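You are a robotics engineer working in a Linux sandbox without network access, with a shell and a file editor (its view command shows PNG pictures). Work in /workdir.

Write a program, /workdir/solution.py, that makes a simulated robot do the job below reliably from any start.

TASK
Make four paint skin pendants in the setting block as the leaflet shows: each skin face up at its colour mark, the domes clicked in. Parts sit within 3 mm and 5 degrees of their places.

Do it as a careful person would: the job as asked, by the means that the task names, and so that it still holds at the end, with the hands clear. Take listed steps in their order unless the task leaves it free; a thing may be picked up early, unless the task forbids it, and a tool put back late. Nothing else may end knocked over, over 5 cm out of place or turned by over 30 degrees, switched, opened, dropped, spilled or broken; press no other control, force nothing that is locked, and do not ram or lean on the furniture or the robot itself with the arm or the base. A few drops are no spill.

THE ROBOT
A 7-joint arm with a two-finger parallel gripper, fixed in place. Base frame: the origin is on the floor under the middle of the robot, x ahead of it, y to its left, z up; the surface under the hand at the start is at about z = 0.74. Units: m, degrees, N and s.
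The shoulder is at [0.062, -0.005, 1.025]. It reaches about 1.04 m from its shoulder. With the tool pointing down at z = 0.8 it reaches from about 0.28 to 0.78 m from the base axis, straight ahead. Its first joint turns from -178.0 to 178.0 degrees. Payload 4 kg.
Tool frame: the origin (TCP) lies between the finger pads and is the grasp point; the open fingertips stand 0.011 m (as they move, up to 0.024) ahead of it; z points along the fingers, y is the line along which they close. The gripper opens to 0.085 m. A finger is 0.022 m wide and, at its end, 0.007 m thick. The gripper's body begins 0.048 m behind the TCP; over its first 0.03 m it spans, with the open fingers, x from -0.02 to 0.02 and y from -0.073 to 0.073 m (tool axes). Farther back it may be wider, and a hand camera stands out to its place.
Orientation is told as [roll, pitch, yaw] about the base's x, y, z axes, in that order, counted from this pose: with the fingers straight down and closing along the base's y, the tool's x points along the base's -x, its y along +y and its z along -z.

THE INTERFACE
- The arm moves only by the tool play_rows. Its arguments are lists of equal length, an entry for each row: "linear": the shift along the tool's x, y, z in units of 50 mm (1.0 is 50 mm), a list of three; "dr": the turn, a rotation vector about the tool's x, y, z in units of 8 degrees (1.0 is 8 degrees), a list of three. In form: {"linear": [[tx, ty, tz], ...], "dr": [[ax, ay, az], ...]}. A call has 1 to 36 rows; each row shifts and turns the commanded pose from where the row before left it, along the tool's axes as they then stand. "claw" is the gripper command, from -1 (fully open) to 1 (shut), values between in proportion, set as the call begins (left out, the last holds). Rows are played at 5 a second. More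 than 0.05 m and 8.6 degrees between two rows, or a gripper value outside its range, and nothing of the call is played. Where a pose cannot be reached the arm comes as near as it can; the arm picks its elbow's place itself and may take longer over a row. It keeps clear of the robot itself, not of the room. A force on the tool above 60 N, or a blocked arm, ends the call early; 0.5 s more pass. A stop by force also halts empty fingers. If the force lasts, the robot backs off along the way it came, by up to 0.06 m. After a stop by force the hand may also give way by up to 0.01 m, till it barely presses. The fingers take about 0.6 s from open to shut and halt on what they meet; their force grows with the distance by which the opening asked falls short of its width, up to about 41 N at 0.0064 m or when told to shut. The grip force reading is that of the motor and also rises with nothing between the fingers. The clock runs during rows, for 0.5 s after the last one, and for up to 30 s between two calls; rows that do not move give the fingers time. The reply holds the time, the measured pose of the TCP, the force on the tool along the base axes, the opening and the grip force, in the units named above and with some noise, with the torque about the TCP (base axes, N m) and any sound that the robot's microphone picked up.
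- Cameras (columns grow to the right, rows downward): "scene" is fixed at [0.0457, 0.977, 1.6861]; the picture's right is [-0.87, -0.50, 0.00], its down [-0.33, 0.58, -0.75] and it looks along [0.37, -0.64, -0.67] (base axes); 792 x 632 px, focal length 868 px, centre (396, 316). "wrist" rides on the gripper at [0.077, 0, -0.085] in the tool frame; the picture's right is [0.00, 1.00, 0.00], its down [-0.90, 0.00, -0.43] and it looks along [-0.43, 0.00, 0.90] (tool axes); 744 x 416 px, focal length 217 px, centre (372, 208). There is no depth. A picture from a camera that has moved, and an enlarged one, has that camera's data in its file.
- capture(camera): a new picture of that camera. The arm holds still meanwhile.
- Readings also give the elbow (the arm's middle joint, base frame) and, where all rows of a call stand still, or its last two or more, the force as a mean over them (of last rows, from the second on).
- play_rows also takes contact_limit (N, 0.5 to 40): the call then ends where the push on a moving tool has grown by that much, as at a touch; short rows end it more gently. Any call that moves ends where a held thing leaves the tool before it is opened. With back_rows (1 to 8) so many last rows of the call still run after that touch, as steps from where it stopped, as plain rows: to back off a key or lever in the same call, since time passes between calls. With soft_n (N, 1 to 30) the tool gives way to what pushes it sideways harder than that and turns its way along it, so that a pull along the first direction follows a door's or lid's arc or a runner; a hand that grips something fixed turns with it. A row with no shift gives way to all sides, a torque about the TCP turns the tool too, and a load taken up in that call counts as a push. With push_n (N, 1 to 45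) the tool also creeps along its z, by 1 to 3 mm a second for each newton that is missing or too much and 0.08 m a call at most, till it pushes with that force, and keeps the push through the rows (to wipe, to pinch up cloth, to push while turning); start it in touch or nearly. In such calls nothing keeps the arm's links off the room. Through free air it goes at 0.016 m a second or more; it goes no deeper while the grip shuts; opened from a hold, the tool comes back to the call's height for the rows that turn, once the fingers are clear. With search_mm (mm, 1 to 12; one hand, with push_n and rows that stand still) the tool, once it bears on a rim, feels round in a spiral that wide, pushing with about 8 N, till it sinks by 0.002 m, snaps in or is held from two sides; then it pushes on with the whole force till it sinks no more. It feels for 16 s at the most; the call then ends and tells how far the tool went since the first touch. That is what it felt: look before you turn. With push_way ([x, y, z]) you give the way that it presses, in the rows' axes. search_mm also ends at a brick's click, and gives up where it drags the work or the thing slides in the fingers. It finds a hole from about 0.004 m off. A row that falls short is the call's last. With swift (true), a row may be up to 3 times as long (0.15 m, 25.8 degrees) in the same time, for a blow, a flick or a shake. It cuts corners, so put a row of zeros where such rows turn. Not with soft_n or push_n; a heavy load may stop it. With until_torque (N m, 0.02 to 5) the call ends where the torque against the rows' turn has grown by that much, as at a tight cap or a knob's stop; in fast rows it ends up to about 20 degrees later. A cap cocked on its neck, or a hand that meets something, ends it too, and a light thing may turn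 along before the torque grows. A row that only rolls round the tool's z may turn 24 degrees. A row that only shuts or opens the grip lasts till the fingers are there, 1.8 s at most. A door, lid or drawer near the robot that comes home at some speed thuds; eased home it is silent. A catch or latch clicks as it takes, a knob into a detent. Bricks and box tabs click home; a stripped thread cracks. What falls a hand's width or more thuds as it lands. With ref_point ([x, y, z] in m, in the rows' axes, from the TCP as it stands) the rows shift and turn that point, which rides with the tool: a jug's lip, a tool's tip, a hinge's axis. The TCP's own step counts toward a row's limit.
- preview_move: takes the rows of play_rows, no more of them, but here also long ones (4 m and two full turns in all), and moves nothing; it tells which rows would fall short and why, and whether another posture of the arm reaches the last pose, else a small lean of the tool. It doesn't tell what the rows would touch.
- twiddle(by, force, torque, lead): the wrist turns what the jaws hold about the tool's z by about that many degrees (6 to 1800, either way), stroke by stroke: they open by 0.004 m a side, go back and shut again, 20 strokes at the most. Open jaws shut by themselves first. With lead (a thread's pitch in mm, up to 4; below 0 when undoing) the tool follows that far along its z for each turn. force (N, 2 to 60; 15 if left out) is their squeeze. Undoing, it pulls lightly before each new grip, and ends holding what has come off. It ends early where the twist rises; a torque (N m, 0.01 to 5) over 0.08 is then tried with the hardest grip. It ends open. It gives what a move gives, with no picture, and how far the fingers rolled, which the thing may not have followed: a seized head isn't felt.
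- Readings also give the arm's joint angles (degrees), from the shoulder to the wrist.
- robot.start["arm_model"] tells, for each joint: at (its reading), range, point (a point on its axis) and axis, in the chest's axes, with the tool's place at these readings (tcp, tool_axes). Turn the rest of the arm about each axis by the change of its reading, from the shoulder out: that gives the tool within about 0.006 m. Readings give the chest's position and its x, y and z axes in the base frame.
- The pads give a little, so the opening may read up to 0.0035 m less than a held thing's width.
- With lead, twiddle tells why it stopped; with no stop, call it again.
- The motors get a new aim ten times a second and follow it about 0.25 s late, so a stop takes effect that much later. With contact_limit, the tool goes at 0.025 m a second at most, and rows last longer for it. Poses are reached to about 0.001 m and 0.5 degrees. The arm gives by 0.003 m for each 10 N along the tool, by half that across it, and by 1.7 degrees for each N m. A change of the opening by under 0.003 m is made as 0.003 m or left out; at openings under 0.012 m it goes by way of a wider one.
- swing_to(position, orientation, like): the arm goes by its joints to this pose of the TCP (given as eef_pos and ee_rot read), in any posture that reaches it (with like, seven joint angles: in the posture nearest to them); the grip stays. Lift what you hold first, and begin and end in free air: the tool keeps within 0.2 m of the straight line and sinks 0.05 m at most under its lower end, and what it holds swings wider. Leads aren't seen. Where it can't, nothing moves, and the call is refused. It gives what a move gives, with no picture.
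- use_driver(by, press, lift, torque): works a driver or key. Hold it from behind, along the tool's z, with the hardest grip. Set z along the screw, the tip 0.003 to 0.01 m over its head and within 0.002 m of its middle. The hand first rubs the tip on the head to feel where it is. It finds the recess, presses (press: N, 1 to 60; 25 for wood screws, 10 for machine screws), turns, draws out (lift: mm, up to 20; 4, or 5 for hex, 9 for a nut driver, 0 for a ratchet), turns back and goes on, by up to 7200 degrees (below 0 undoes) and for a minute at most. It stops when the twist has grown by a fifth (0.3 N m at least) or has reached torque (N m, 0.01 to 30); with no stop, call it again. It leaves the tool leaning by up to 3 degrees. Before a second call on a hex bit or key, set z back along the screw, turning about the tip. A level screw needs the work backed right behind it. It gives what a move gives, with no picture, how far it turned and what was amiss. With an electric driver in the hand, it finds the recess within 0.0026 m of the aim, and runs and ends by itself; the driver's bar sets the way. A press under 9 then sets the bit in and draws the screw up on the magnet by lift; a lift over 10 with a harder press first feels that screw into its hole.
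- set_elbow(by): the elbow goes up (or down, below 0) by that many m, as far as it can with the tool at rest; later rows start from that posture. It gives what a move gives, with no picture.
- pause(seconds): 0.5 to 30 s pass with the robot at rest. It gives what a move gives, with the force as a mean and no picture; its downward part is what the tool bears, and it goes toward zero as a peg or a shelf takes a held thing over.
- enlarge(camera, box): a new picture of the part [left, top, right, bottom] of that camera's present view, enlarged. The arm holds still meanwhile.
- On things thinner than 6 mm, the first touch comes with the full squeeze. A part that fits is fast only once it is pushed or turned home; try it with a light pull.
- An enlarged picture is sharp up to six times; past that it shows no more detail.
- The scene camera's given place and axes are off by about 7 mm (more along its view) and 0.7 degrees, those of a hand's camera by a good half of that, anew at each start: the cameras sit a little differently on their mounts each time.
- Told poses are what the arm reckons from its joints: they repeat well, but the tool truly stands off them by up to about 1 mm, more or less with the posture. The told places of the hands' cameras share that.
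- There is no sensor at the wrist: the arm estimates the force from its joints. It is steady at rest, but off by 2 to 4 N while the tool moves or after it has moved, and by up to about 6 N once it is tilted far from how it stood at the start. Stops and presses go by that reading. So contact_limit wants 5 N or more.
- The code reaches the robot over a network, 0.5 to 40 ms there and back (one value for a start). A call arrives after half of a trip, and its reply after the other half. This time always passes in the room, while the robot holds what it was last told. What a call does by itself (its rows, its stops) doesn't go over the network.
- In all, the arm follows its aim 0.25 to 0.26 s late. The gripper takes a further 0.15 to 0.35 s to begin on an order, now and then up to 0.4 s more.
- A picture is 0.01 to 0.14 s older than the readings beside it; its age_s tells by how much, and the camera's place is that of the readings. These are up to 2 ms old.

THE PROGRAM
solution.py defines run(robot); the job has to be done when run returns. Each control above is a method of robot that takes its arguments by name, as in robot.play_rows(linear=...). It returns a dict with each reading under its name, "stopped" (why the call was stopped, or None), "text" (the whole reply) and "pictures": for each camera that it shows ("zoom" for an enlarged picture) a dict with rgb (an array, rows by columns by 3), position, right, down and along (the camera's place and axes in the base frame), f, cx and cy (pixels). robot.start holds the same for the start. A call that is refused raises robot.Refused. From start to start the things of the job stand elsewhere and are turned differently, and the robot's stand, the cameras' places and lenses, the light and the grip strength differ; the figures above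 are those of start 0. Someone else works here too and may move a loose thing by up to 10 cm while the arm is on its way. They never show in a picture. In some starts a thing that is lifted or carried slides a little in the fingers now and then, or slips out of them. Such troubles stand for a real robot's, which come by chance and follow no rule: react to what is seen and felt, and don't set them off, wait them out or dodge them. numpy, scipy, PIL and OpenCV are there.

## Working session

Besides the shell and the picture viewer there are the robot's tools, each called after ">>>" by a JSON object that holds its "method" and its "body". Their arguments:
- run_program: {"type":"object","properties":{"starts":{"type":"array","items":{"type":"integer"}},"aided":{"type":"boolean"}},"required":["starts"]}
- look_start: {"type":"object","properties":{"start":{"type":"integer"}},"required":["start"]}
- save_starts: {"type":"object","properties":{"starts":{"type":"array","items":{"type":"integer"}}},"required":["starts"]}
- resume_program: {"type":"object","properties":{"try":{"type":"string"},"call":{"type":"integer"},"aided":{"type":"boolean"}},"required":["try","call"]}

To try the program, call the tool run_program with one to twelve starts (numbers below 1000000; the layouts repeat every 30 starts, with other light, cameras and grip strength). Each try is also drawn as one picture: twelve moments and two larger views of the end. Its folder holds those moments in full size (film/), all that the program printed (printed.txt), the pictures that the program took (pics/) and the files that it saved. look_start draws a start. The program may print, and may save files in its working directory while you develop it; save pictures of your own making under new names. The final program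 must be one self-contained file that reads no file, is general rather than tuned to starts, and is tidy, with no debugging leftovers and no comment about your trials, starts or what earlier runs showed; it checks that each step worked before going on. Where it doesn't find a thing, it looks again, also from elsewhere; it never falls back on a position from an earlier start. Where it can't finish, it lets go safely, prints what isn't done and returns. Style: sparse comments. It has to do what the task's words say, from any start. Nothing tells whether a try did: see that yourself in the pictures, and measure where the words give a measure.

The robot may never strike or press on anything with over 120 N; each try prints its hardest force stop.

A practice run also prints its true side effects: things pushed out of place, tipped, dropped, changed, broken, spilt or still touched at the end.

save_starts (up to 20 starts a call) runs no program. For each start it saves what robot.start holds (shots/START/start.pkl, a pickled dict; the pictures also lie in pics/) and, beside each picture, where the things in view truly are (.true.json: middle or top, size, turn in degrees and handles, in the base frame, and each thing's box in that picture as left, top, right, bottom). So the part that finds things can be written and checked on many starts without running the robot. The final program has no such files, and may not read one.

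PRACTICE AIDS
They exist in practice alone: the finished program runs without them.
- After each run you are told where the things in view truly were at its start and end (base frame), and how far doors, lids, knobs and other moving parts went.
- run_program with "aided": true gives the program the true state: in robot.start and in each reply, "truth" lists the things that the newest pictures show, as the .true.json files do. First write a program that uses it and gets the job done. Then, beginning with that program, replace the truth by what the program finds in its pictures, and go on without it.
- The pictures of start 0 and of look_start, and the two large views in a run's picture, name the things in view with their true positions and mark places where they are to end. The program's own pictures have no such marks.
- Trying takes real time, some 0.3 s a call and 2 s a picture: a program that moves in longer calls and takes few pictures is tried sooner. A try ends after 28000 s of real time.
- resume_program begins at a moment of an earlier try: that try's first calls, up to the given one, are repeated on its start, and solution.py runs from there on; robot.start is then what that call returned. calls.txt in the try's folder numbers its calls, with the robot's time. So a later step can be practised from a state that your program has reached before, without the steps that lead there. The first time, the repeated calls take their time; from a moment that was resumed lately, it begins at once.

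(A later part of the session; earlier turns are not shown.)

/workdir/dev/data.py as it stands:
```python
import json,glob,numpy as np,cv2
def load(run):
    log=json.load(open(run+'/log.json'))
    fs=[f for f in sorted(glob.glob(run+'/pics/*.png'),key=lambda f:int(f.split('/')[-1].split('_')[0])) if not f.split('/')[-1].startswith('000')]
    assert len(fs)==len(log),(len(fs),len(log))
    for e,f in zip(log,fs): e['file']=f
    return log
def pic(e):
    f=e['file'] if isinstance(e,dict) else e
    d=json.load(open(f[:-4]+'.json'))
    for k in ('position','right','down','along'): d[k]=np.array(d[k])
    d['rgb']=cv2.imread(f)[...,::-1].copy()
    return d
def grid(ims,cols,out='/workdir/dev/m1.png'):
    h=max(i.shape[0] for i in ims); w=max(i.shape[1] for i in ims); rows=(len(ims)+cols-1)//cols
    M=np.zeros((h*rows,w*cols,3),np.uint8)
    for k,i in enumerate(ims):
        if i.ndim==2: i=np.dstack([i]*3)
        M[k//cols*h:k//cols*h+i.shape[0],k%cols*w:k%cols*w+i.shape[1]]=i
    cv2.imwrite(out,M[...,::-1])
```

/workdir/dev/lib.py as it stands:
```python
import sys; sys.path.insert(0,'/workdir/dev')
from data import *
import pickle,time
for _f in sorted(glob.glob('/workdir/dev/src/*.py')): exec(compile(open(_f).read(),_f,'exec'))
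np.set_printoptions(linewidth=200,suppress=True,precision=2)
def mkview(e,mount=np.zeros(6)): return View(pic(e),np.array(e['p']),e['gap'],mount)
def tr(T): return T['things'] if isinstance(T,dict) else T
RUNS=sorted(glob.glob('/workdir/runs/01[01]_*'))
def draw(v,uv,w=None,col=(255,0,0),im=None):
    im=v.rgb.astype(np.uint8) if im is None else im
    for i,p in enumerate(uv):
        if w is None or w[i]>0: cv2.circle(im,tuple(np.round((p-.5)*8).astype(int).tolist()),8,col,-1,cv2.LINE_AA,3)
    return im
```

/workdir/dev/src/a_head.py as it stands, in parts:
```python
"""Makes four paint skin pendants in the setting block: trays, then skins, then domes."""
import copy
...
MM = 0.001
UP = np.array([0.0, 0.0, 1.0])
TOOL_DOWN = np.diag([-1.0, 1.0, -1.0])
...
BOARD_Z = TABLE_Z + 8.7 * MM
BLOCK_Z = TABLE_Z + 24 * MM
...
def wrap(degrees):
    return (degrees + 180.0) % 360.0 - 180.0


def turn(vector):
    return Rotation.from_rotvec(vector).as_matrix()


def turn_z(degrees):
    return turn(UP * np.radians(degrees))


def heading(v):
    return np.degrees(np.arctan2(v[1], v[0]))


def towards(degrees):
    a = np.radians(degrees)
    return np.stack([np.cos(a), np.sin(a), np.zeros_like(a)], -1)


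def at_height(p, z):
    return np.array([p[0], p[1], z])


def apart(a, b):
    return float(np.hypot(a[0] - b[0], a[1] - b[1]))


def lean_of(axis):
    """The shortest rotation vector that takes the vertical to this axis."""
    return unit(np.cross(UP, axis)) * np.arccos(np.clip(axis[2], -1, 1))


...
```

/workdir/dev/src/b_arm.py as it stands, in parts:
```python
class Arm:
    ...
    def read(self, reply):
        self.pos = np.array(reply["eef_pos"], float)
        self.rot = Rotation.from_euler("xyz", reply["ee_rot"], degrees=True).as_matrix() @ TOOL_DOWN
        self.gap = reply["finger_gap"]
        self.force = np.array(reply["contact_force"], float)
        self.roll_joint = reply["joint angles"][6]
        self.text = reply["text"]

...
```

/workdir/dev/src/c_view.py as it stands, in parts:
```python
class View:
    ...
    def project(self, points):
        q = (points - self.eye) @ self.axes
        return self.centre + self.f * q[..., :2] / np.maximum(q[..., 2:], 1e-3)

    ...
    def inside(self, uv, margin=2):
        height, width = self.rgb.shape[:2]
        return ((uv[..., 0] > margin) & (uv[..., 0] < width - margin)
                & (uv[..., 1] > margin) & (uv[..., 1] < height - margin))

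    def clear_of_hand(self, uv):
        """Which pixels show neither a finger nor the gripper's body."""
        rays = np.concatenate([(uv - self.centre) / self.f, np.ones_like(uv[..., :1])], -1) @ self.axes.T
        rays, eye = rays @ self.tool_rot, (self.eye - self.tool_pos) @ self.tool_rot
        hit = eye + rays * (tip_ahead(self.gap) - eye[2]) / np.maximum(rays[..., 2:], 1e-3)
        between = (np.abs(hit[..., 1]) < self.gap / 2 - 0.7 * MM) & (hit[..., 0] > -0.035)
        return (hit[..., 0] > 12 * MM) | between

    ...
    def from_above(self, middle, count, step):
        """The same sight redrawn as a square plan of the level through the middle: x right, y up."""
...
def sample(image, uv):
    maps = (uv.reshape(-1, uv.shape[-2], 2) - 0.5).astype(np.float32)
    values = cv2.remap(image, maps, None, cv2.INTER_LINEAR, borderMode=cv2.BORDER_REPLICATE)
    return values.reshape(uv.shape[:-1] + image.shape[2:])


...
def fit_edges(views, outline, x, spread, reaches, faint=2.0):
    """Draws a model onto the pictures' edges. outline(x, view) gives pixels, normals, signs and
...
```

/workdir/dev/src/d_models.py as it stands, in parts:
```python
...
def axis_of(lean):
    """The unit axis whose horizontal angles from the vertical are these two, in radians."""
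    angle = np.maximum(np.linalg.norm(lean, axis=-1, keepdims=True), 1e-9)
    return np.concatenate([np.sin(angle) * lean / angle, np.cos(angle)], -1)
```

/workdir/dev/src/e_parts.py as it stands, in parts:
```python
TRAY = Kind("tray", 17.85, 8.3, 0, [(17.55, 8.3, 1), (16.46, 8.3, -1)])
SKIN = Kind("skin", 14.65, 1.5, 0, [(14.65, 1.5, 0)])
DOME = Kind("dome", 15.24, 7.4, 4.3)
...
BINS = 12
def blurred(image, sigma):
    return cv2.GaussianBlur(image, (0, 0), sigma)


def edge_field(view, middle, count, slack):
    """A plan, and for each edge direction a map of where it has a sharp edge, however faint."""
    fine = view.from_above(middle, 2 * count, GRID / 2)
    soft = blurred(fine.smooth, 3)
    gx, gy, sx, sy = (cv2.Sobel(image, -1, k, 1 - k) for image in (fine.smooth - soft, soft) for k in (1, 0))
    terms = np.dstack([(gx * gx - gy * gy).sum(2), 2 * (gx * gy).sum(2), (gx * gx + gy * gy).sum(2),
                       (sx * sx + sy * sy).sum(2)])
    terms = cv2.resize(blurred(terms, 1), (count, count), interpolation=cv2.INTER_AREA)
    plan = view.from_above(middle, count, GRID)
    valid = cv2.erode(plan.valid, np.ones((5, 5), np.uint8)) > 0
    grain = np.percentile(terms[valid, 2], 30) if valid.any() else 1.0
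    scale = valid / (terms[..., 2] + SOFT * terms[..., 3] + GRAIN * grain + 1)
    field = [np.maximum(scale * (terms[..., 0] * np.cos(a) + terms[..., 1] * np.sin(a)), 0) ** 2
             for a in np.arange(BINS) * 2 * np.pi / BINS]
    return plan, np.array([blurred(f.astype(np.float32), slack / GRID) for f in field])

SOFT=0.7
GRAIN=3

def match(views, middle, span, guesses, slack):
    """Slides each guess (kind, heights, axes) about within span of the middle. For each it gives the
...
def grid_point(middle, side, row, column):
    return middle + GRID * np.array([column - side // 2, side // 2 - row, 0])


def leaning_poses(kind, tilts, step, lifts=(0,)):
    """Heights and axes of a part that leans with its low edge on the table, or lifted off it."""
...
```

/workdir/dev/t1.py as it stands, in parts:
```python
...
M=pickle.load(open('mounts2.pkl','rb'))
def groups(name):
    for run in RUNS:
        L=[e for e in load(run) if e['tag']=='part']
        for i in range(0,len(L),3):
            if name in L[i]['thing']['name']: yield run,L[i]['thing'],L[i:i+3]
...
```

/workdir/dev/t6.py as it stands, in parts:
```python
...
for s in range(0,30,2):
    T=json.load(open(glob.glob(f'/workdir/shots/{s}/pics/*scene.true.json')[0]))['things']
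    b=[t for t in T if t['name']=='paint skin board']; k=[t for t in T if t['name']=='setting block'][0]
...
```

View /workdir/dev/m1.png

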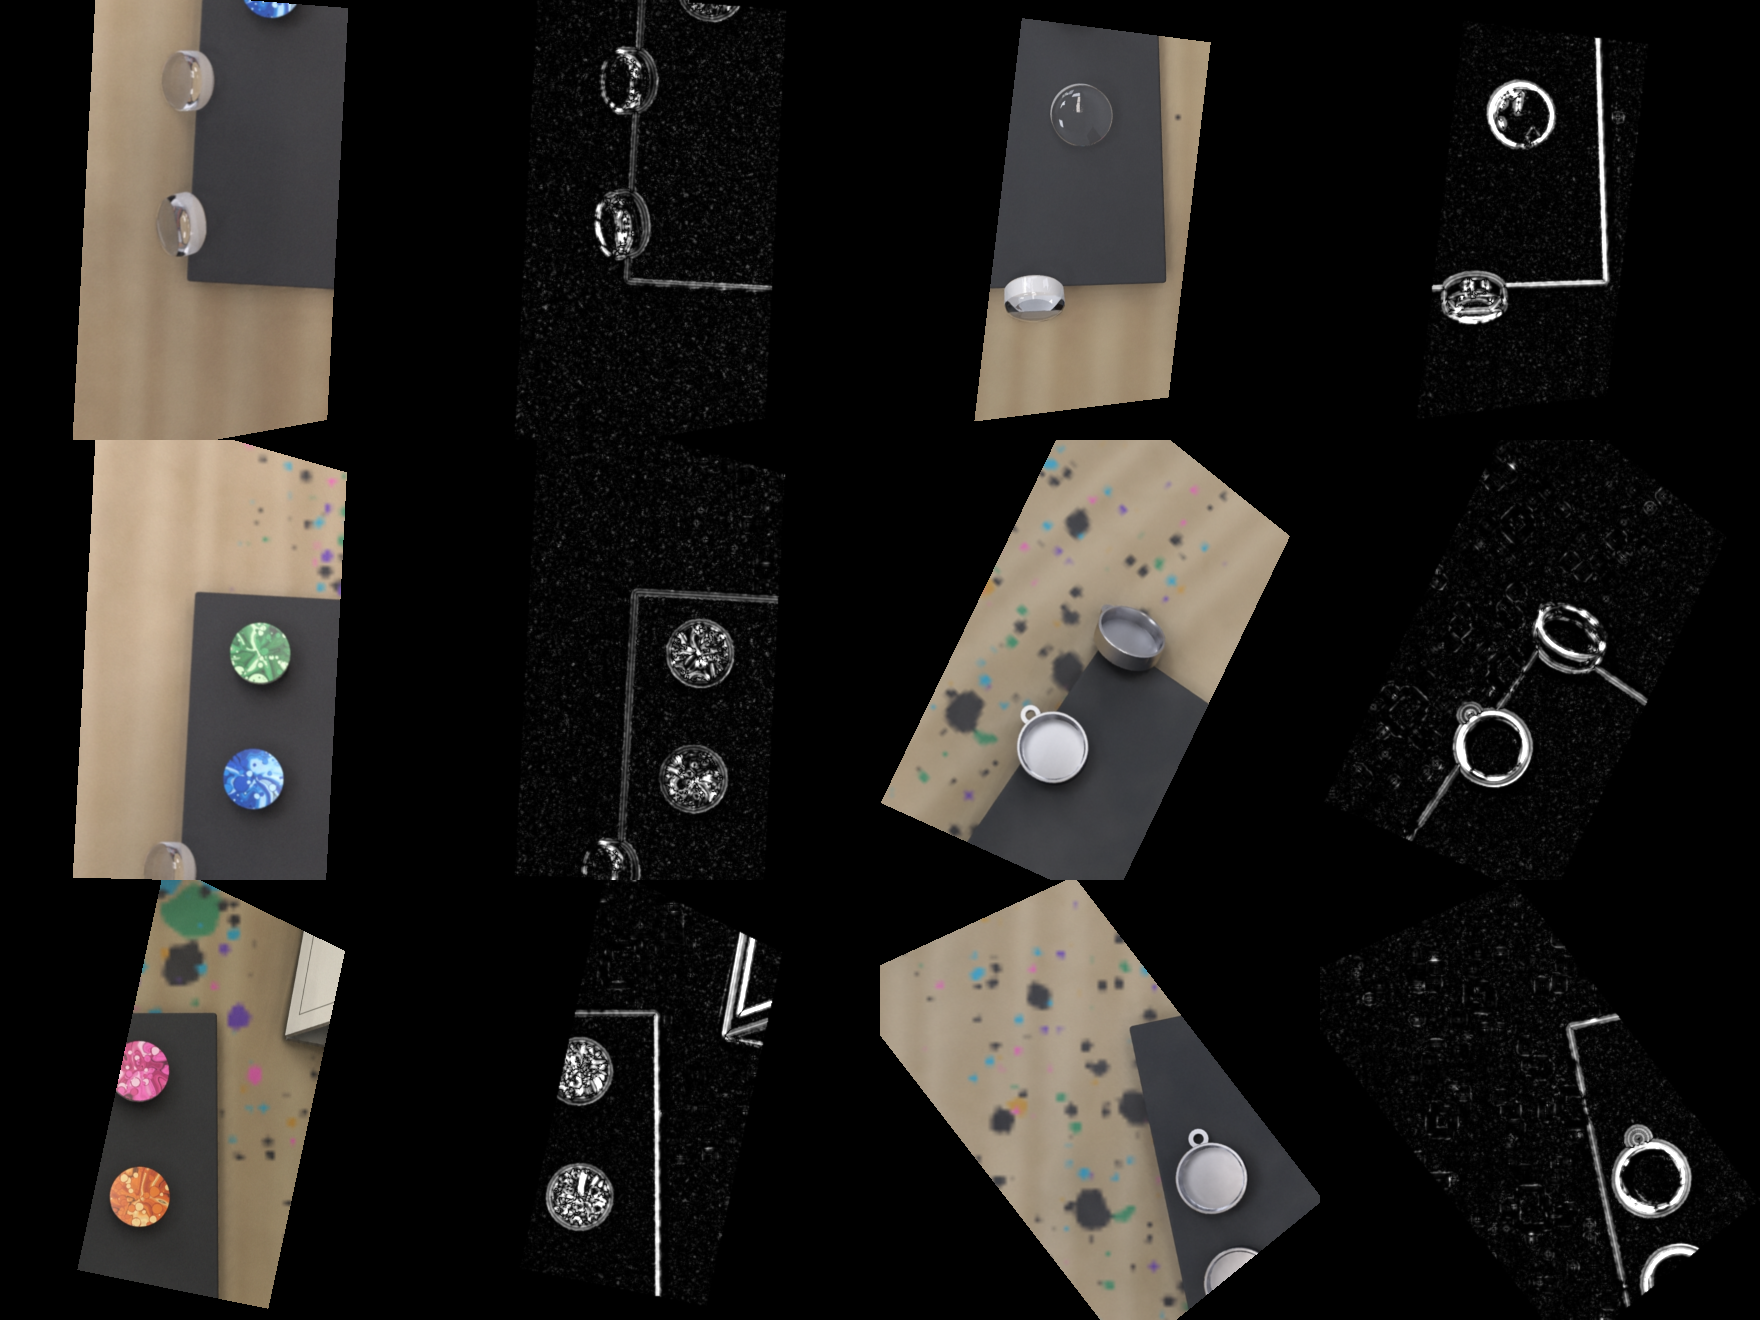

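```bash
cd /workdir/dev; cat >> src/e_parts.py <<'E'


def round_things(view, middle, count):
    """Scores and places of whatever has sharp edges all round it at about a part's radius."""
    field = edge_field(view, middle, count, SL * MM)[1]
    disc = cv2.getStructuringElement(cv2.MORPH_ELLIPSE, (DD, DD))
    field = np.pad([cv2.dilate(np.minimum(f, CAP), disc) for f in field], ((0, 0), (30, 30), (30, 30)))
    score = np.zeros((count, count), np.float32)
    for k in range(2 * BINS):
        u, v = np.round(30 + 30 * towards(180.0 * k / BINS)[:2]).astype(int)
        score += field[k % BINS, v:v + count, u:u + count] / (2 * BINS * CAP)
    score = blurred(score, 3)
    peaks = np.nonzero((score == ndimage.maximum_filter(score, 45)) & (score > 0.2))
    return [(score[r, c], grid_point(middle, count, r, c)) for r, c in zip(*peaks)]
SL=0.6; DD=13; CAP=0.3
E
cat > t9.py <<'E'
from t1 import *
import lib
def cup(t):
    return np.array(t['centre'])-(0.004*towards(t['yaw']+90) if 'tray' in t['name'] else 0)
D=[]
for run in RUNS:
    L=load(run)
    for i,e in enumerate(L):
        if e['tag']=='survey': T=[t for t in tr(e['truth']) if 'board' not in t['name'] and 'block' not in t['name']]; B=[t for t in tr(L[1]['truth']) if 'block' in t['name']][0]
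        if e['tag']=='tile': D.append((run,i,e,T,B))
for prm in eval(sys.argv[1]):
    lib.SOFT,lib.GRAIN,lib.SL,lib.DD,lib.CAP=prm
    true=[]; false=[]; t0=time.time()
    for run,i,e,T,B in D:
        v=mkview(e,M[run])
        d=v.axes@np.r_[(np.array([372,208])-v.centre)/v.f,1]; mid=v.eye+d*(0.756-v.eye[2])/d[2]
        P=round_things(v,mid,480)
        for t in T:
            ring=cup(t)+0.017*towards(np.arange(0,360,30.))
            if not (v.inside(v.project(ring)).all() and v.clear_of_hand(v.project(ring)).all()): continue
            s=[(s,apart(p,cup(t))) for s,p in P if apart(p,cup(t))<0.012]
            true.append((*max(s+[(0,0)]),run[-2:],i,t['name'][-4:],t.get('tilt')))
        for s,p in P:
            q=(p-B['centre'])@turn_z(B['yaw'])
            if all(apart(p,cup(t))>0.03 for t in T) and (abs(q[0])>.14 or abs(q[1])>.06): false.append((s,run[-2:],i))
    true.sort(key=lambda x:x[0]); false.sort(key=lambda x:-x[0])
    print(prm,'%.2fs'%((time.time()-t0)/len(D)),len(true),'true',np.percentile([x[0] for x in true],[0,5,20,50,100]),'err %.1f'%(1e3*max(x[1] for x in true)),[x[2:] for x in true[:3]])
    print('  false',np.array([x[0] for x in false[:14]]),[x[1:] for x in false[:6]])
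E
python t9.py "[(.7,3,.6,13,.15),(.3,3,.6,13,.3),(.3,8,.6,13,.2),(.15,8,.6,13,.3),(.3,8,.6,9,.2)]"
```

```text
(0.7, 3, 0.6, 13, 0.15) 0.22s 78 true [0.97 0.98 0.99 1.   1.  ] err 5.3 [('53', 37, 'dome', 39), ('54', 36, 'dome', 40), ('54', 38, 'disc', 0)]
  false [0.6  0.59 0.58 0.56 0.55 0.55 0.55 0.55 0.55 0.54 0.54 0.52 0.52 0.52] [('53', 19), ('38', 21), ('57', 37), ('50', 19), ('19', 20), ('54', 37)]
(0.3, 3, 0.6, 13, 0.3) 0.22s 78 true [0.96 0.97 0.99 1.   1.  ] err 5.3 [('53', 37, 'dome', 39), ('54', 36, 'dome', 40), ('54', 36, 'dome', 35)]
  false [0.54 0.54 0.52 0.49 0.49 0.48 0.47 0.47 0.47 0.47 0.46 0.46 0.46 0.46] [('38', 21), ('53', 19), ('57', 37), ('19', 20), ('38', 39), ('19', 21)]
(0.3, 8, 0.6, 13, 0.2) 0.23s 78 true [0.96 0.98 0.99 1.   1.  ] err 5.3 [('53', 37, 'dome', 39), ('54', 36, 'dome', 35), ('57', 34, 'dome', 28)]
  false [0.6  0.55 0.55 0.52 0.5  0.49 0.49 0.49 0.49 0.48 0.48 0.47 0.47 0.47] [('38', 21), ('57', 37), ('53', 19), ('38', 39), ('38', 21), ('19', 20)]
(0.15, 8, 0.6, 13, 0.3) 0.21s 78 true [0.94 0.96 0.99 1.   1.  ] err 5.3 [('57', 34, 'dome', 28), ('50', 36, 'dome', 0), ('53', 37, 'dome', 39)]
  false [0.56 0.53 0.51 0.51 0.47 0.47 0.47 0.47 0.47 0.46 0.46 0.46 0.46 0.45] [('38', 21), ('53', 19), ('38', 39), ('57', 37), ('50', 39), ('38', 21)]
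(0.3, 8, 0.6, 9, 0.2) 0.16s 78 true [0.89 0.93 0.97 0.99 1.  ] err 5.3 [('53', 37, 'dome', 39), ('54', 36, 'dome', 40), ('54', 36, 'dome', 35)]
  false [0.52 0.51 0.51 0.51 0.51 0.5  0.5  0.45 0.44 0.44 0.43 0.43 0.43 0.43] [('53', 39), ('42', 39), ('38', 39), ('53', 19), ('26', 38), ('57', 37)]
```

```bash
cd /workdir/dev; python - <<'E'
s=open('src/e_parts.py').read()
s=s.replace("SOFT * terms[..., 3] + GRAIN * grain","0.3 * terms[..., 3] + 4 * grain").replace("SOFT=0.7\nGRAIN=3\n","")
s=s.replace("SL * MM","0.6 * MM").replace("(DD, DD)","(13, 13)").replace("np.minimum(f, CAP)","np.minimum(f / 0.3, 1)").replace(" / (2 * BINS * CAP)"," / (2 * BINS)").replace("SL=0.6; DD=13; CAP=0.3\n","").replace("(score > 0.2)","(score > 0.7)")
s+='''

class Part:
    """A part as last seen. The pointer lies in its plane: a tray's loop, a skin's top."""

    def __init__(self, kind, base, axis, score=1.0):
        self.kind, self.base, self.axis, self.score = kind, base, axis, score
        self.share, self.pointer, self.colour = 0.0, None, None

    @property
    def tilt(self):
        return np.degrees(np.linalg.norm(lean_of(self.axis)))

    def refine(self, views, spread=(MM, MM, MM, 0.05, 0.05), reach=0.9 * MM):
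        """Fits the pose to the edges; each view may stand a little off its told place."""
        upright = turn(lean_of(self.axis))

        def outline(x, view):
            k = 5 + 2 * views.index(view)
            return self.kind.outline(x[:3] + view.axes[:, :2] @ x[k:k + 2], upright @ axis_of(x[3:5]), view)

        offsets = np.zeros(2 * len(views))
        spread = np.r_[spread, offsets + (0.1 * MM if len(views) > 1 else 1e-7)]
        pixels = reach * views[0].f / np.linalg.norm(self.base - views[0].eye)
        reaches = np.round(np.geomspace(max(pixels, 2), 2, 5))
        x, self.share = fit_edges(views, outline, np.r_[self.base, 0, 0, offsets], spread, reaches, 1.0)
        self.base, self.axis = x[:3], upright @ axis_of(x[3:5])
        return self


def best_matches(views, middle, span, guesses, slack=0.5 * MM):
    parts = []
    for (kind, heights, axes), (score, pose) in zip(guesses, match(views, middle, span, guesses, slack)):
        row, column = np.unravel_index(blurred(score, 0.7).argmax(), score.shape)
        base = at_height(grid_point(middle, len(score), row, column), heights[pose[row, column]])
        parts.append(Part(kind, base, axes[pose[row, column]], score[row, column]))
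    return parts


def resting_guess(kind):
    level = leaning_poses(kind, [0], 1, np.arange(0, 28, 2.9) * MM)
    leaning = leaning_poses(kind, range(8, 49, 8), 8, (0, 3 * MM))
    return kind, np.r_[level[0], leaning[0]], np.r_[level[1], leaning[1]]
'''
open('src/e_parts.py','w').write(s)
E
cat > t10.py <<'E'
from t1 import *
import lib
sel=eval(sys.argv[1]); ims=[]; t0=time.time(); n=0; st={}
rng=np.random.default_rng(0)
for name in ('tray','dome','skin'):
  for run,t,es in groups(name):
    if name=='skin' and n%4: n+=1; continue
    V=[mkview(es[k],M[run]) for k in sel]; n+=1
    c=np.array(t['centre'])
    mid=at_height(c+rng.normal(0,.002,3),.756)
    P=best_matches(V,mid,0.012,[resting_guess(K) for K in (TRAY,SKIN,DOME)])
    p=[p for p in P if p.kind.name==name][0]; t1=p.tilt
    for q in P: q.refine(V)
    err=np.linalg.norm(p.base+p.axis*{'tray':4.8,'dome':6.5,'skin':1}[name]*MM-c)*1e3-(4 if name=='tray' else 0)
    st.setdefault(name,[]).append([q.score for q in P]+[q.share for q in P]+[p.tilt-t.get('tilt',0),err])
    if abs(p.tilt-t.get('tilt',0))>2.5 or abs(err)>2 or max(P,key=lambda q:q.score*q.share) is not p:
        print(run[-2:],name,t.get('tilt'),'%.0f %.1f err %.1f'%(t1,p.tilt,err),np.array([q.score for q in P]),np.array([q.share for q in P]))
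        for v in V[:2]:
            o=p.kind.outline(p.base,p.axis,v); ims.append(cv2.resize(draw(v,o[0],o[3]),None,fx=.6,fy=.6,interpolation=cv2.INTER_AREA))
print((time.time()-t0)/n)
for k,a in st.items():
    print(k,len(a)); print(np.percentile(a,[0,10,50,90,100],axis=0))
if ims: grid(ims[:16],4)
E
python t10.py "[1,2]"
```

```text
26 tray 32 32 32.9 err 0.1 [0.57 0.5  0.57] [0.26 0.42 0.44]
38 tray 16 48 47.3 err 7.0 [0.08 0.09 0.07] [0.08 0.13 0.13]
50 tray 20 16 16.9 err -0.8 [0.68 0.47 0.53] [0.35 0.46 0.45]
50 tray 27 24 25.9 err -0.1 [0.7  0.46 0.58] [0.4  0.46 0.5 ]
19 dome 32 32 35.4 err 1.4 [0.34 0.49 0.55] [0.23 0.65 0.67]
26 dome 38 32 33.6 err 1.2 [0.35 0.47 0.56] [0.16 0.62 0.69]
42 dome 31 32 34.0 err 0.8 [0.34 0.52 0.54] [0.26 0.72 0.66]
50 dome 38 32 34.6 err 1.9 [0.34 0.45 0.54] [0.23 0.63 0.69]
50 dome 29 24 25.7 err 1.3 [0.37 0.52 0.57] [0.32 0.56 0.61]
54 dome 35 40 39.2 err 2.7 [0.33 0.56 0.55] [0.28 0.53 0.58]
57 dome 29 32 31.6 err 1.3 [0.38 0.42 0.55] [0.41 0.65 0.62]
0.22299294471740722
tray 36
[[ 0.08  0.09  0.07  0.08  0.13  0.13 -3.15 -0.87]
 [ 0.56  0.45  0.51  0.45  0.42  0.38 -1.1  -0.31]
 [ 0.71  0.52  0.61  0.94  0.51  0.46  0.23  0.37]
 [ 0.81  0.55  0.64  0.95  0.6   0.51  0.67  1.29]
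 [ 0.82  0.58  0.67  0.96  0.63  0.54 31.34  6.98]]
dome 36
[[ 0.31  0.42  0.51  0.16  0.41  0.56 -4.37  0.43]
 [ 0.34  0.46  0.55  0.2   0.51  0.62 -0.43  0.53]
 [ 0.38  0.56  0.6   0.23  0.62  0.9   0.44  1.02]
 [ 0.53  0.71  0.72  0.32  0.72  0.96  1.9   1.52]
 [ 0.59  0.76  0.77  0.41  0.78  0.99  4.17  2.75]]
skin 5
[[0.24 0.45 0.39 0.16 0.73 0.37 0.31 0.62]
 [0.26 0.45 0.4  0.18 0.75 0.4  0.32 0.92]
 [0.3  0.49 0.43 0.23 0.79 0.49 0.64 1.39]
 [0.31 0.51 0.45 0.33 0.99 0.63 1.13 1.73]
 [0.32 0.51 0.46 0.36 0.99 0.67 1.34 1.84]]
```

View /workdir/dev/m1.png

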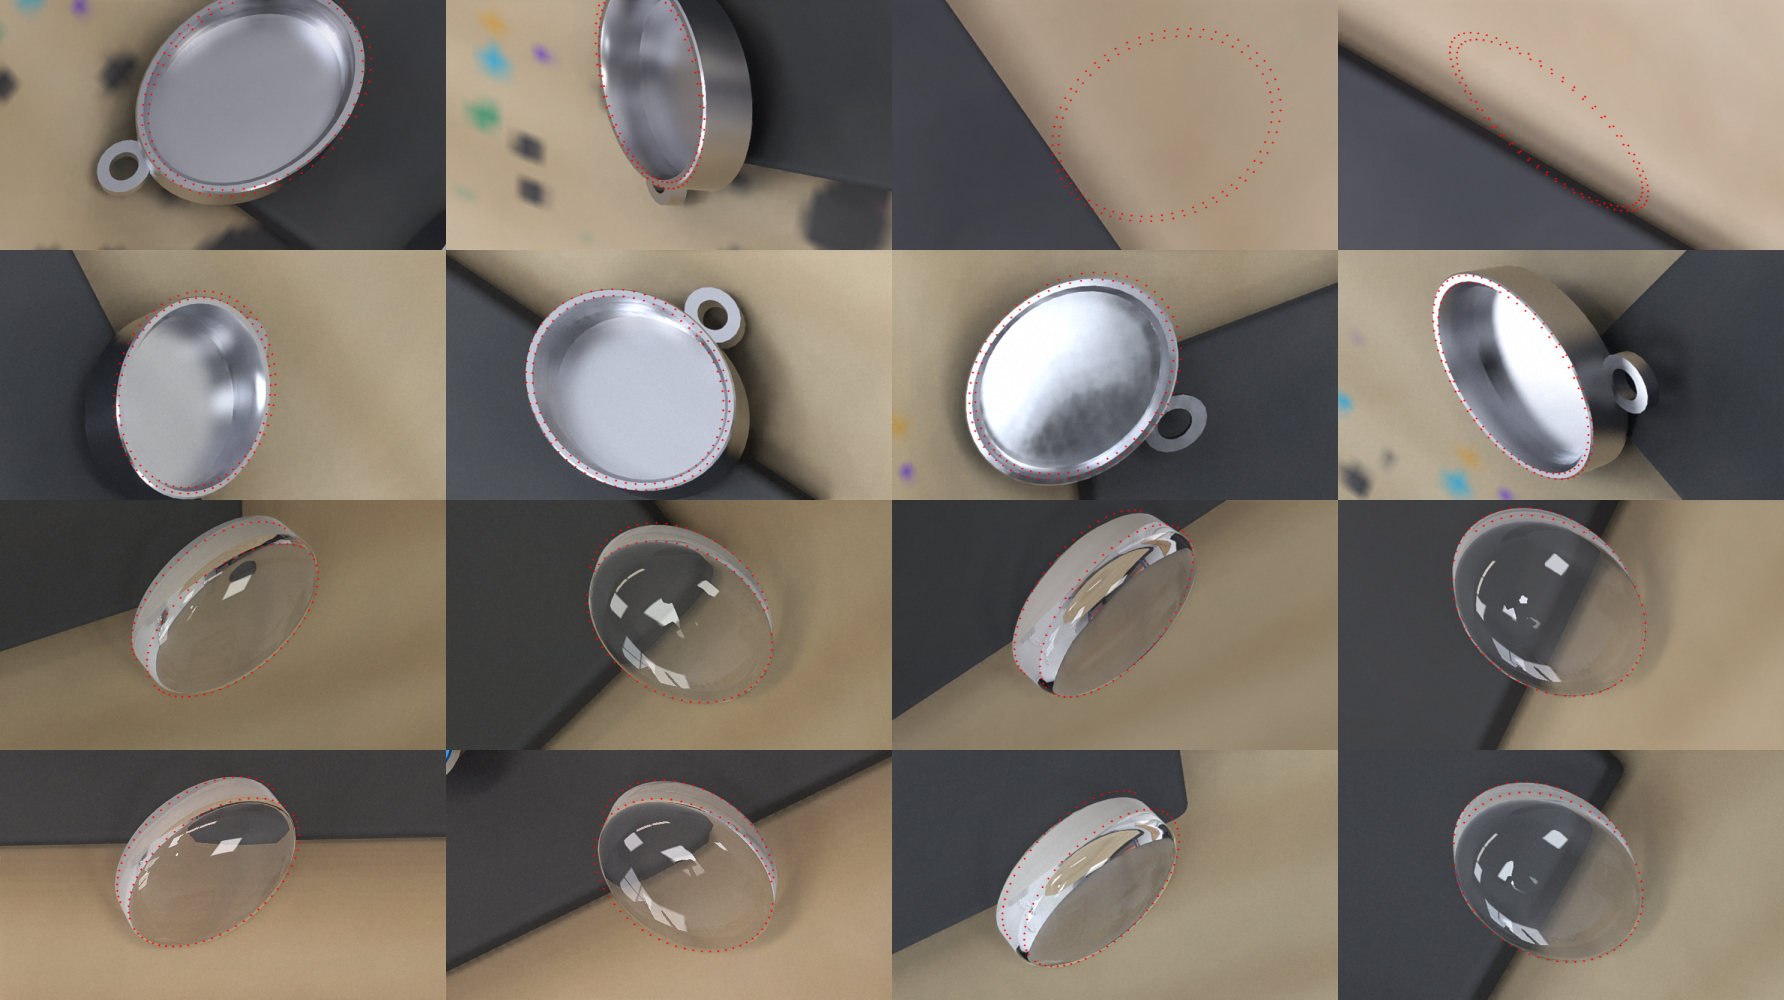

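```bash
cd /workdir/dev; python - <<'E'
s=open('src/e_parts.py').read()
s=s.replace('''        return self


def best_matches''','''        return self

    def polished(self, views, spread=(MM, MM, MM, 0.05, 0.05), tries=12):
        """The best of several fits that start a little apart."""
        noise = np.random.default_rng(0).normal(0, 0.8, (tries, 5)) * spread
        best = copy.copy(self).refine(views, spread)
        for jolt in noise:
            if best.share > 0.85:
                break
            trial = copy.copy(best)
            trial.base, trial.axis = best.base + jolt[:3], turn(lean_of(best.axis)) @ axis_of(jolt[3:])
            best = max(best, trial.refine(views, spread), key=lambda part: part.share)
        return best


def best_matches''')
open('src/e_parts.py','w').write(s)
s=open('t10.py').read()
s=s.replace("    for q in P: q.refine(V)\n","    P=[q.polished(V) for q in P]; p=[p for p in P if p.kind.name==name][0]\n")
open('t10.py','w').write(s)
E
python t10.py "[1,2]"; python t10.py "[0,1,2]"
```

```text
38 tray 16 48 47.4 err 8.4 [0.08 0.09 0.07] [0.1  0.23 0.17]
19 dome 32 32 35.4 err 1.4 [0.34 0.49 0.55] [0.25 0.67 0.67]
50 dome 38 32 34.6 err 1.9 [0.34 0.45 0.54] [0.3  0.73 0.69]
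54 dome 35 40 35.4 err 2.3 [0.33 0.56 0.55] [0.32 0.75 0.93]
0.8379982524447971
tray 36
[[ 0.08  0.09  0.07  0.1   0.23  0.17 -0.94 -0.87]
 [ 0.56  0.45  0.51  0.63  0.49  0.45 -0.14 -0.31]
 [ 0.71  0.52  0.61  0.94  0.57  0.54  0.25  0.37]
 [ 0.81  0.55  0.64  0.95  0.65  0.6   0.73  1.29]
 [ 0.82  0.58  0.67  0.96  0.7   0.63 31.43  8.36]]
dome 36
[[ 0.31  0.42  0.51  0.21  0.49  0.67 -3.36  0.43]
 [ 0.34  0.46  0.55  0.24  0.63  0.83 -0.46  0.56]
 [ 0.38  0.56  0.6   0.29  0.71  0.91  0.33  1.04]
 [ 0.53  0.71  0.72  0.34  0.78  0.96  1.    1.59]
 [ 0.59  0.76  0.77  0.41  0.82  0.99  3.4   2.26]]
skin 5
[[0.24 0.45 0.39 0.21 0.78 0.44 0.24 0.27]
 [0.26 0.45 0.4  0.23 0.85 0.47 0.26 0.41]
 [0.3  0.49 0.43 0.29 0.97 0.56 0.31 0.79]
 [0.31 0.51 0.45 0.34 0.99 0.65 0.36 1.6 ]
 [0.32 0.51 0.46 0.37 0.99 0.67 0.39 1.76]]
38 tray 16 48 47.9 err 5.5 [0.07 0.08 0.05] [0.11 0.33 0.12]
54 dome 35 40 35.3 err 2.2 [0.33 0.48 0.52] [0.27 0.68 0.86]
1.3358552005555895
tray 36
[[ 0.07  0.08  0.05  0.11  0.33  0.12 -0.56 -0.92]
 [ 0.62  0.45  0.51  0.66  0.51  0.48 -0.08 -0.35]
 [ 0.71  0.49  0.6   0.83  0.59  0.54  0.26  0.33]
 [ 0.78  0.54  0.63  0.89  0.64  0.61  0.7   1.17]
 [ 0.8   0.58  0.66  0.91  0.67  0.63 31.9   5.49]]
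dome 36
[[ 0.29  0.42  0.5   0.16  0.58  0.8  -0.66  0.4 ]
 [ 0.34  0.47  0.53  0.22  0.66  0.86 -0.17  0.58]
 [ 0.38  0.56  0.64  0.27  0.71  0.91  0.26  1.01]
 [ 0.56  0.74  0.75  0.35  0.76  0.96  0.74  1.5 ]
 [ 0.61  0.78  0.8   0.39  0.77  0.99  0.84  2.2 ]]
skin 5
[[0.25 0.47 0.42 0.2  0.88 0.41 0.15 0.47]
 [0.26 0.48 0.43 0.21 0.91 0.41 0.21 0.57]
 [0.28 0.49 0.44 0.23 0.97 0.47 0.34 0.85]
 [0.3  0.49 0.46 0.3  0.97 0.63 0.68 1.15]
 [0.3  0.49 0.48 0.33 0.98 0.67 0.88 1.32]]
```

```bash
cd /workdir/dev; cat > t11.py <<'E'
from lib import *
ims=[]
for s in range(30):
    f=glob.glob(f'/workdir/shots/{s}/pics/*scene.png')[0]; p=pic(f)
    T=json.load(open(f[:-4]+'.true.json'))['things']
    A=np.array([p['right'],p['down'],p['along']]).T
    k=[t for t in T if t['name']=='setting block'][0]
    c=np.array(k['centre'])
    g=np.arange(-.5,.5,.0035); X,Y=np.meshgrid(g,g[::-1]); P=np.dstack([X+c[0]+.05,Y+c[1],X*0+.74])
    q=(P-p['position'])@A; uv=np.array([p['cx'],p['cy']])+p['f']*q[...,:2]/q[...,2:]
    im=cv2.remap(p['rgb'],(uv-.5).astype(np.float32),None,cv2.INTER_LINEAR)
    pts=[np.array(t['centre']) for t in T if 'tray' in t['name'] or 'dome' in t['name']]+[c+turn_z(k['yaw'])@[x,NEST_Y,0] for x in NEST_X]
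    for q in pts:
        u=(int((q[0]-c[0]-.05+.5)/.0035),int((c[1]+.5-q[1])/.0035)); cv2.circle(im,u,int(.05/.0035),(255,0,0),1)
    cv2.putText(im,str(s),(5,20),0,.6,(255,255,0),2); ims.append(im[20:-20,70:-20])
grid(ims,8)
E
python t11.py
```

```text
(no output)
```

View /workdir/dev/m1.png

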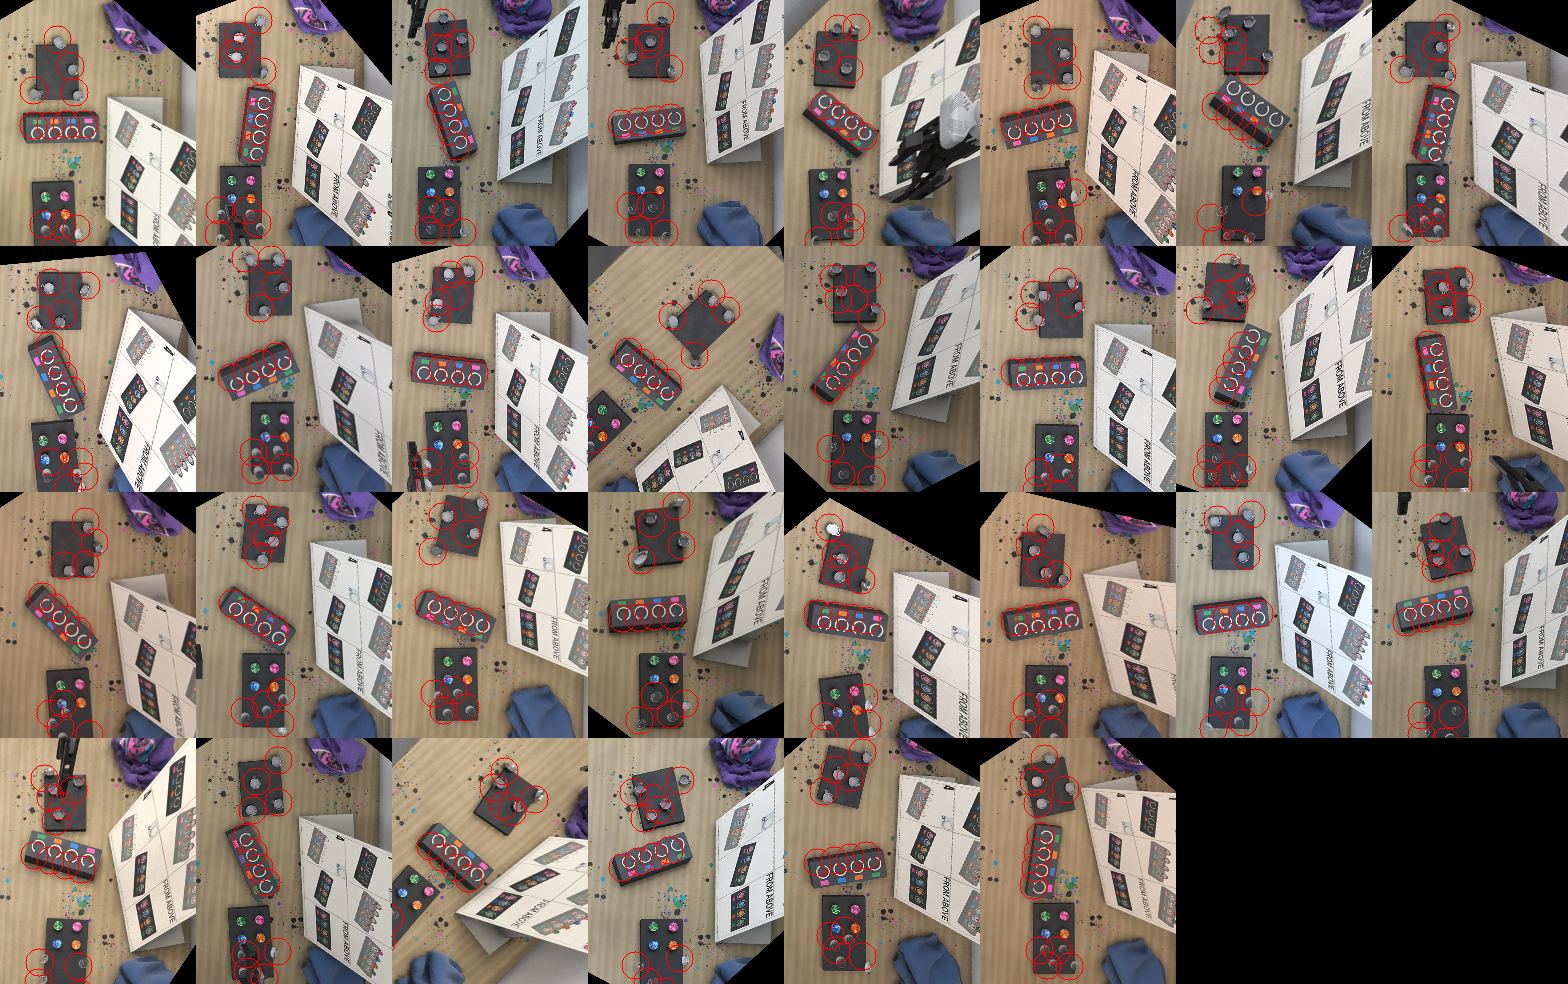

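```bash
cd /workdir/dev; cat > t12.py <<'E'
from lib import *
o=[]
for s in range(40):
    S=pickle.load(open(f'/workdir/shots/{s}/start.pkl','rb')); p=S['pictures']['wrist']
    R=Rotation.from_euler("xyz", S["ee_rot"], degrees=True).as_matrix() @ TOOL_DOWN
    o.append([*(R.T@(np.array(p['position'])-S['eef_pos'])*1e3),*(R.T@p['along']),p['f'],p['cx'],p['cy'],*S['eef_pos']])
np.set_printoptions(precision=3)
print(np.percentile(o,[0,50,100],axis=0))
E
python t12.py
cat > src/f_table.py <<'E'


def chroma(rgb):
    """Colour as a complex number: its angle is the hue, its size the saturation."""
    return rgb @ np.exp(2j * np.pi * np.arange(3) / 3) / (rgb.max(-1) + 15)


def disc(diameter):
    return cv2.getStructuringElement(cv2.MORPH_ELLIPSE, (diameter, diameter))


def block_guesses(view, middle):
    """Poses at which four colour marks lie in a row on a dark block, best first."""
    count, step = 700, 2 * MM
    plan = view.from_above(at_height(middle, BLOCK_Z), count, step)
    bright = plan.rgb.max(2)
    usual = np.median(bright[plan.valid > 0])
    vivid = np.minimum(np.ptp(plan.rgb, axis=2) / usual, 0.6) * plan.valid
    dark = np.clip(1.6 - 2 * bright / usual, 0, 1).astype(np.float32)
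    spots = blurred(vivid, 2.5) * blurred(dark, 8)
    rows, columns = np.nonzero((spots == ndimage.maximum_filter(spots, 13)) & (spots > 0.08))
    spots = at_height(middle, BLOCK_Z) + step * np.c_[columns + 0.5 - count / 2, count / 2 - rows - 0.5, 0 * rows]
    marks = np.array([(x + dx, MARK_Y, 0) for x in NEST_X for dx in (-6 * MM, 6 * MM)])
    bare = np.array([(x, y, 0) for x in np.arange(-2, 3) * NEST_PITCH for y in (MARK_Y, -15 * MM, 33 * MM)])
    guesses = []
    for a in spots:
        for b in spots[np.abs(np.linalg.norm(spots - a, axis=1) - 3 * NEST_PITCH) < 9 * MM]:
            rot = turn_z(heading(b - a))
            origin = (a + b) / 2 - rot[:, 1] * MARK_Y
            colourful, black = (sample(image, plan.project(origin + points @ rot.T))
                                for image, points in ((vivid, marks), (dark, bare)))
            guesses.append((np.sort(colourful)[:4].mean() * black.mean() ** 3, np.r_[origin, heading(b - a)]))
    return [pose for score, pose in sorted(guesses, key=lambda guess: -guess[0])[:3] if score > 0.05]


class Slab:
    """A rectangle on the table with a level top: a board or the block."""

    def __init__(self, centre, yaw, size):
        self.centre, self.yaw, self.size = centre, yaw, np.asarray(size)

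    def outside(self, points):
        """How far the points lie outside of it; below 0 within."""
        return (np.abs(((points - self.centre) @ turn_z(self.yaw))[..., :2]) - self.size / 2).max(-1)


class Table:
    """The boards, and where the free top ends at the leaflet, a cloth or the table's edge."""
    COUNT, STEP = 700, 2 * MM

    def __init__(self, view, block):
        self.plan = view.from_above(at_height(block.centre, BOARD_Z - 2 * MM), self.COUNT, self.STEP)
        rows, columns = np.mgrid[:self.COUNT, :self.COUNT]
        self.points = self.point(columns, rows)
        seen = (self.plan.valid > 0) & self.plan.clear_of_hand(np.dstack([columns, rows]) + 0.5)
        rgb, off_block = self.plan.rgb, block.outside(self.points)
        near = seen & (off_block > 10 * MM) & (off_block < 0.2)
        near &= chroma(rgb).real > np.percentile(chroma(rgb).real[near], 50)
        shade = rgb / np.median(rgb[near], axis=0)
        dark = seen & (shade[..., 0] < 0.55) & (np.abs(chroma(rgb)) < 0.25) & (off_block > 8 * MM)
        self.boards = self.find_boards(dark.astype(np.uint8))
        free = (np.ptp(shade, axis=2) < 0.22 * shade.mean(2)) & (np.abs(shade.mean(2) - 0.9) < 0.4) & seen
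        free = cv2.morphologyEx(free.astype(np.uint8), cv2.MORPH_OPEN, disc(5))
        for slab in self.boards + [block]:
            free |= slab.outside(self.points) < 10 * MM
        free = cv2.morphologyEx(free, cv2.MORPH_CLOSE, disc(31))
        self.beyond = cv2.distanceTransform(1 - free, cv2.DIST_L2, 5) * self.STEP
        self.dark=dark

    def point(self, column, row):
        u, v = (column + 0.5 - self.plan.centre[0]) * self.STEP, (row + 0.5 - self.plan.centre[1]) * self.STEP
        return np.stack([self.plan.eye[0] + u, self.plan.eye[1] - v, BOARD_Z + 0 * u], -1)

    def find_boards(self, dark):
        dark = cv2.morphologyEx(dark, cv2.MORPH_OPEN, disc(5))
        boards = []
        for contour in cv2.findContours(dark, cv2.RETR_EXTERNAL, cv2.CHAIN_APPROX_SIMPLE)[0]:
            patch = cv2.drawContours(np.zeros_like(dark), [contour], 0, 1, -1)
            rows, columns = np.nonzero(patch)
            if not 0.015 < len(rows) * self.STEP ** 2 < 0.05:
                continue
            points = self.point(columns, rows)
            boards.append(min((tight_slab(points, yaw, self.STEP) for yaw in np.arange(0, 90.0)),
                              key=lambda slab: slab.size.prod()))
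        return [board for board in boards if 0.12 < board.size.min() and board.size.max() < 0.3]

    def overhang(self, points):
        """How far the points stand beyond the free top."""
        return sample(self.beyond, self.plan.project(points * (1, 1, 0) + (BOARD_Z - 2 * MM) * UP))


def tight_slab(points, yaw, step):
    """The rectangle of this yaw round the points, less any spur that is under half as wide."""
    local = (points @ turn_z(yaw))[:, :2]
    ends = []
    for values in local.T:
        counts, edges = np.histogram(values, np.arange(values.min() - step, values.max() + 2 * step, step))
        counts = ndimage.uniform_filter1d(counts, 3)
        wide = np.nonzero(counts > 0.35 * counts.max())[0]
        ends.append((edges[wide[0]], edges[wide[-1] + 1]))
    return Slab(turn_z(yaw) @ np.r_[np.mean(ends, 1), BOARD_Z], yaw, np.ptp(ends, axis=1))
E
cat > t13.py <<'E'
from t1 import *
ims=[]
for run in RUNS:
    L=load(run); T=tr(L[1]['truth']); b=[t for t in T if 'block' in t['name']][0]
    v=mkview(L[0]); t0=time.time(); G=block_guesses(v,v.eye)
    v=mkview(L[1],M[run]); blk=Slab(at_height(b['centre'],BLOCK_Z),b['yaw'],BLOCK_SIZE); t1=time.time()
    tb=Table(v,blk)
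    print(run[-2:],len(G),(G[0][:2]-b['centre'][:2])*1e3,'%.1f'%wrap(G[0][3]-b['yaw']),'%.1fs %.1fs'%(t1-t0,time.time()-t1),end=' | ')
    for s in tb.boards:
        t=min([t for t in T if 'board' in t['name']],key=lambda t:apart(t['centre'],s.centre))
        print((s.centre-t['centre'])[:2]*1e3,'%.0f'%((s.yaw-t['yaw']+45)%90-45),s.size*1e3,end=' ')
    print()
    im=tb.plan.rgb*tb.plan.valid[...,None]; im[tb.beyond>0]=im[tb.beyond>0]*.6+(100,0,0)
    for s in tb.boards: im[np.abs(s.outside(tb.points))<.0012]=(0,255,0)
    ims.append(im.astype(np.uint8)[70:-70,130:-130])
grid(ims,4)
E
python t13.py
```

```text
[[ 74.803  -2.    -84.3    -0.432  -0.003   0.902 216.9   372.    208.      0.123  -0.443   0.992]
 [ 76.877   0.203 -83.818  -0.43    0.      0.903 216.9   372.    208.      0.444   0.125   1.032]
 [ 79.442   1.8   -82.661  -0.428   0.002   0.904 216.9   372.    208.      0.535   0.358   1.094]]
t0 1 [-370.46 -192.58] -98.0 0.1s 0.3s | [11.67  9.64] 28 [134. 238.] [-12.06  -2.19] 30 [126. 170.] Traceback (most recent call last):
  File "/workdir/dev/t13.py", line 8, in <module>
    print(run[-2:],len(G),(G[0][:2]-b['centre'][:2])*1e3,'%.1f'%wrap(G[0][3]-b['yaw']),'%.1fs %.1fs'%(t1-t0,time.time()-t1),end=' | ')
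                           ~^^^
IndexError: list index out of range
```

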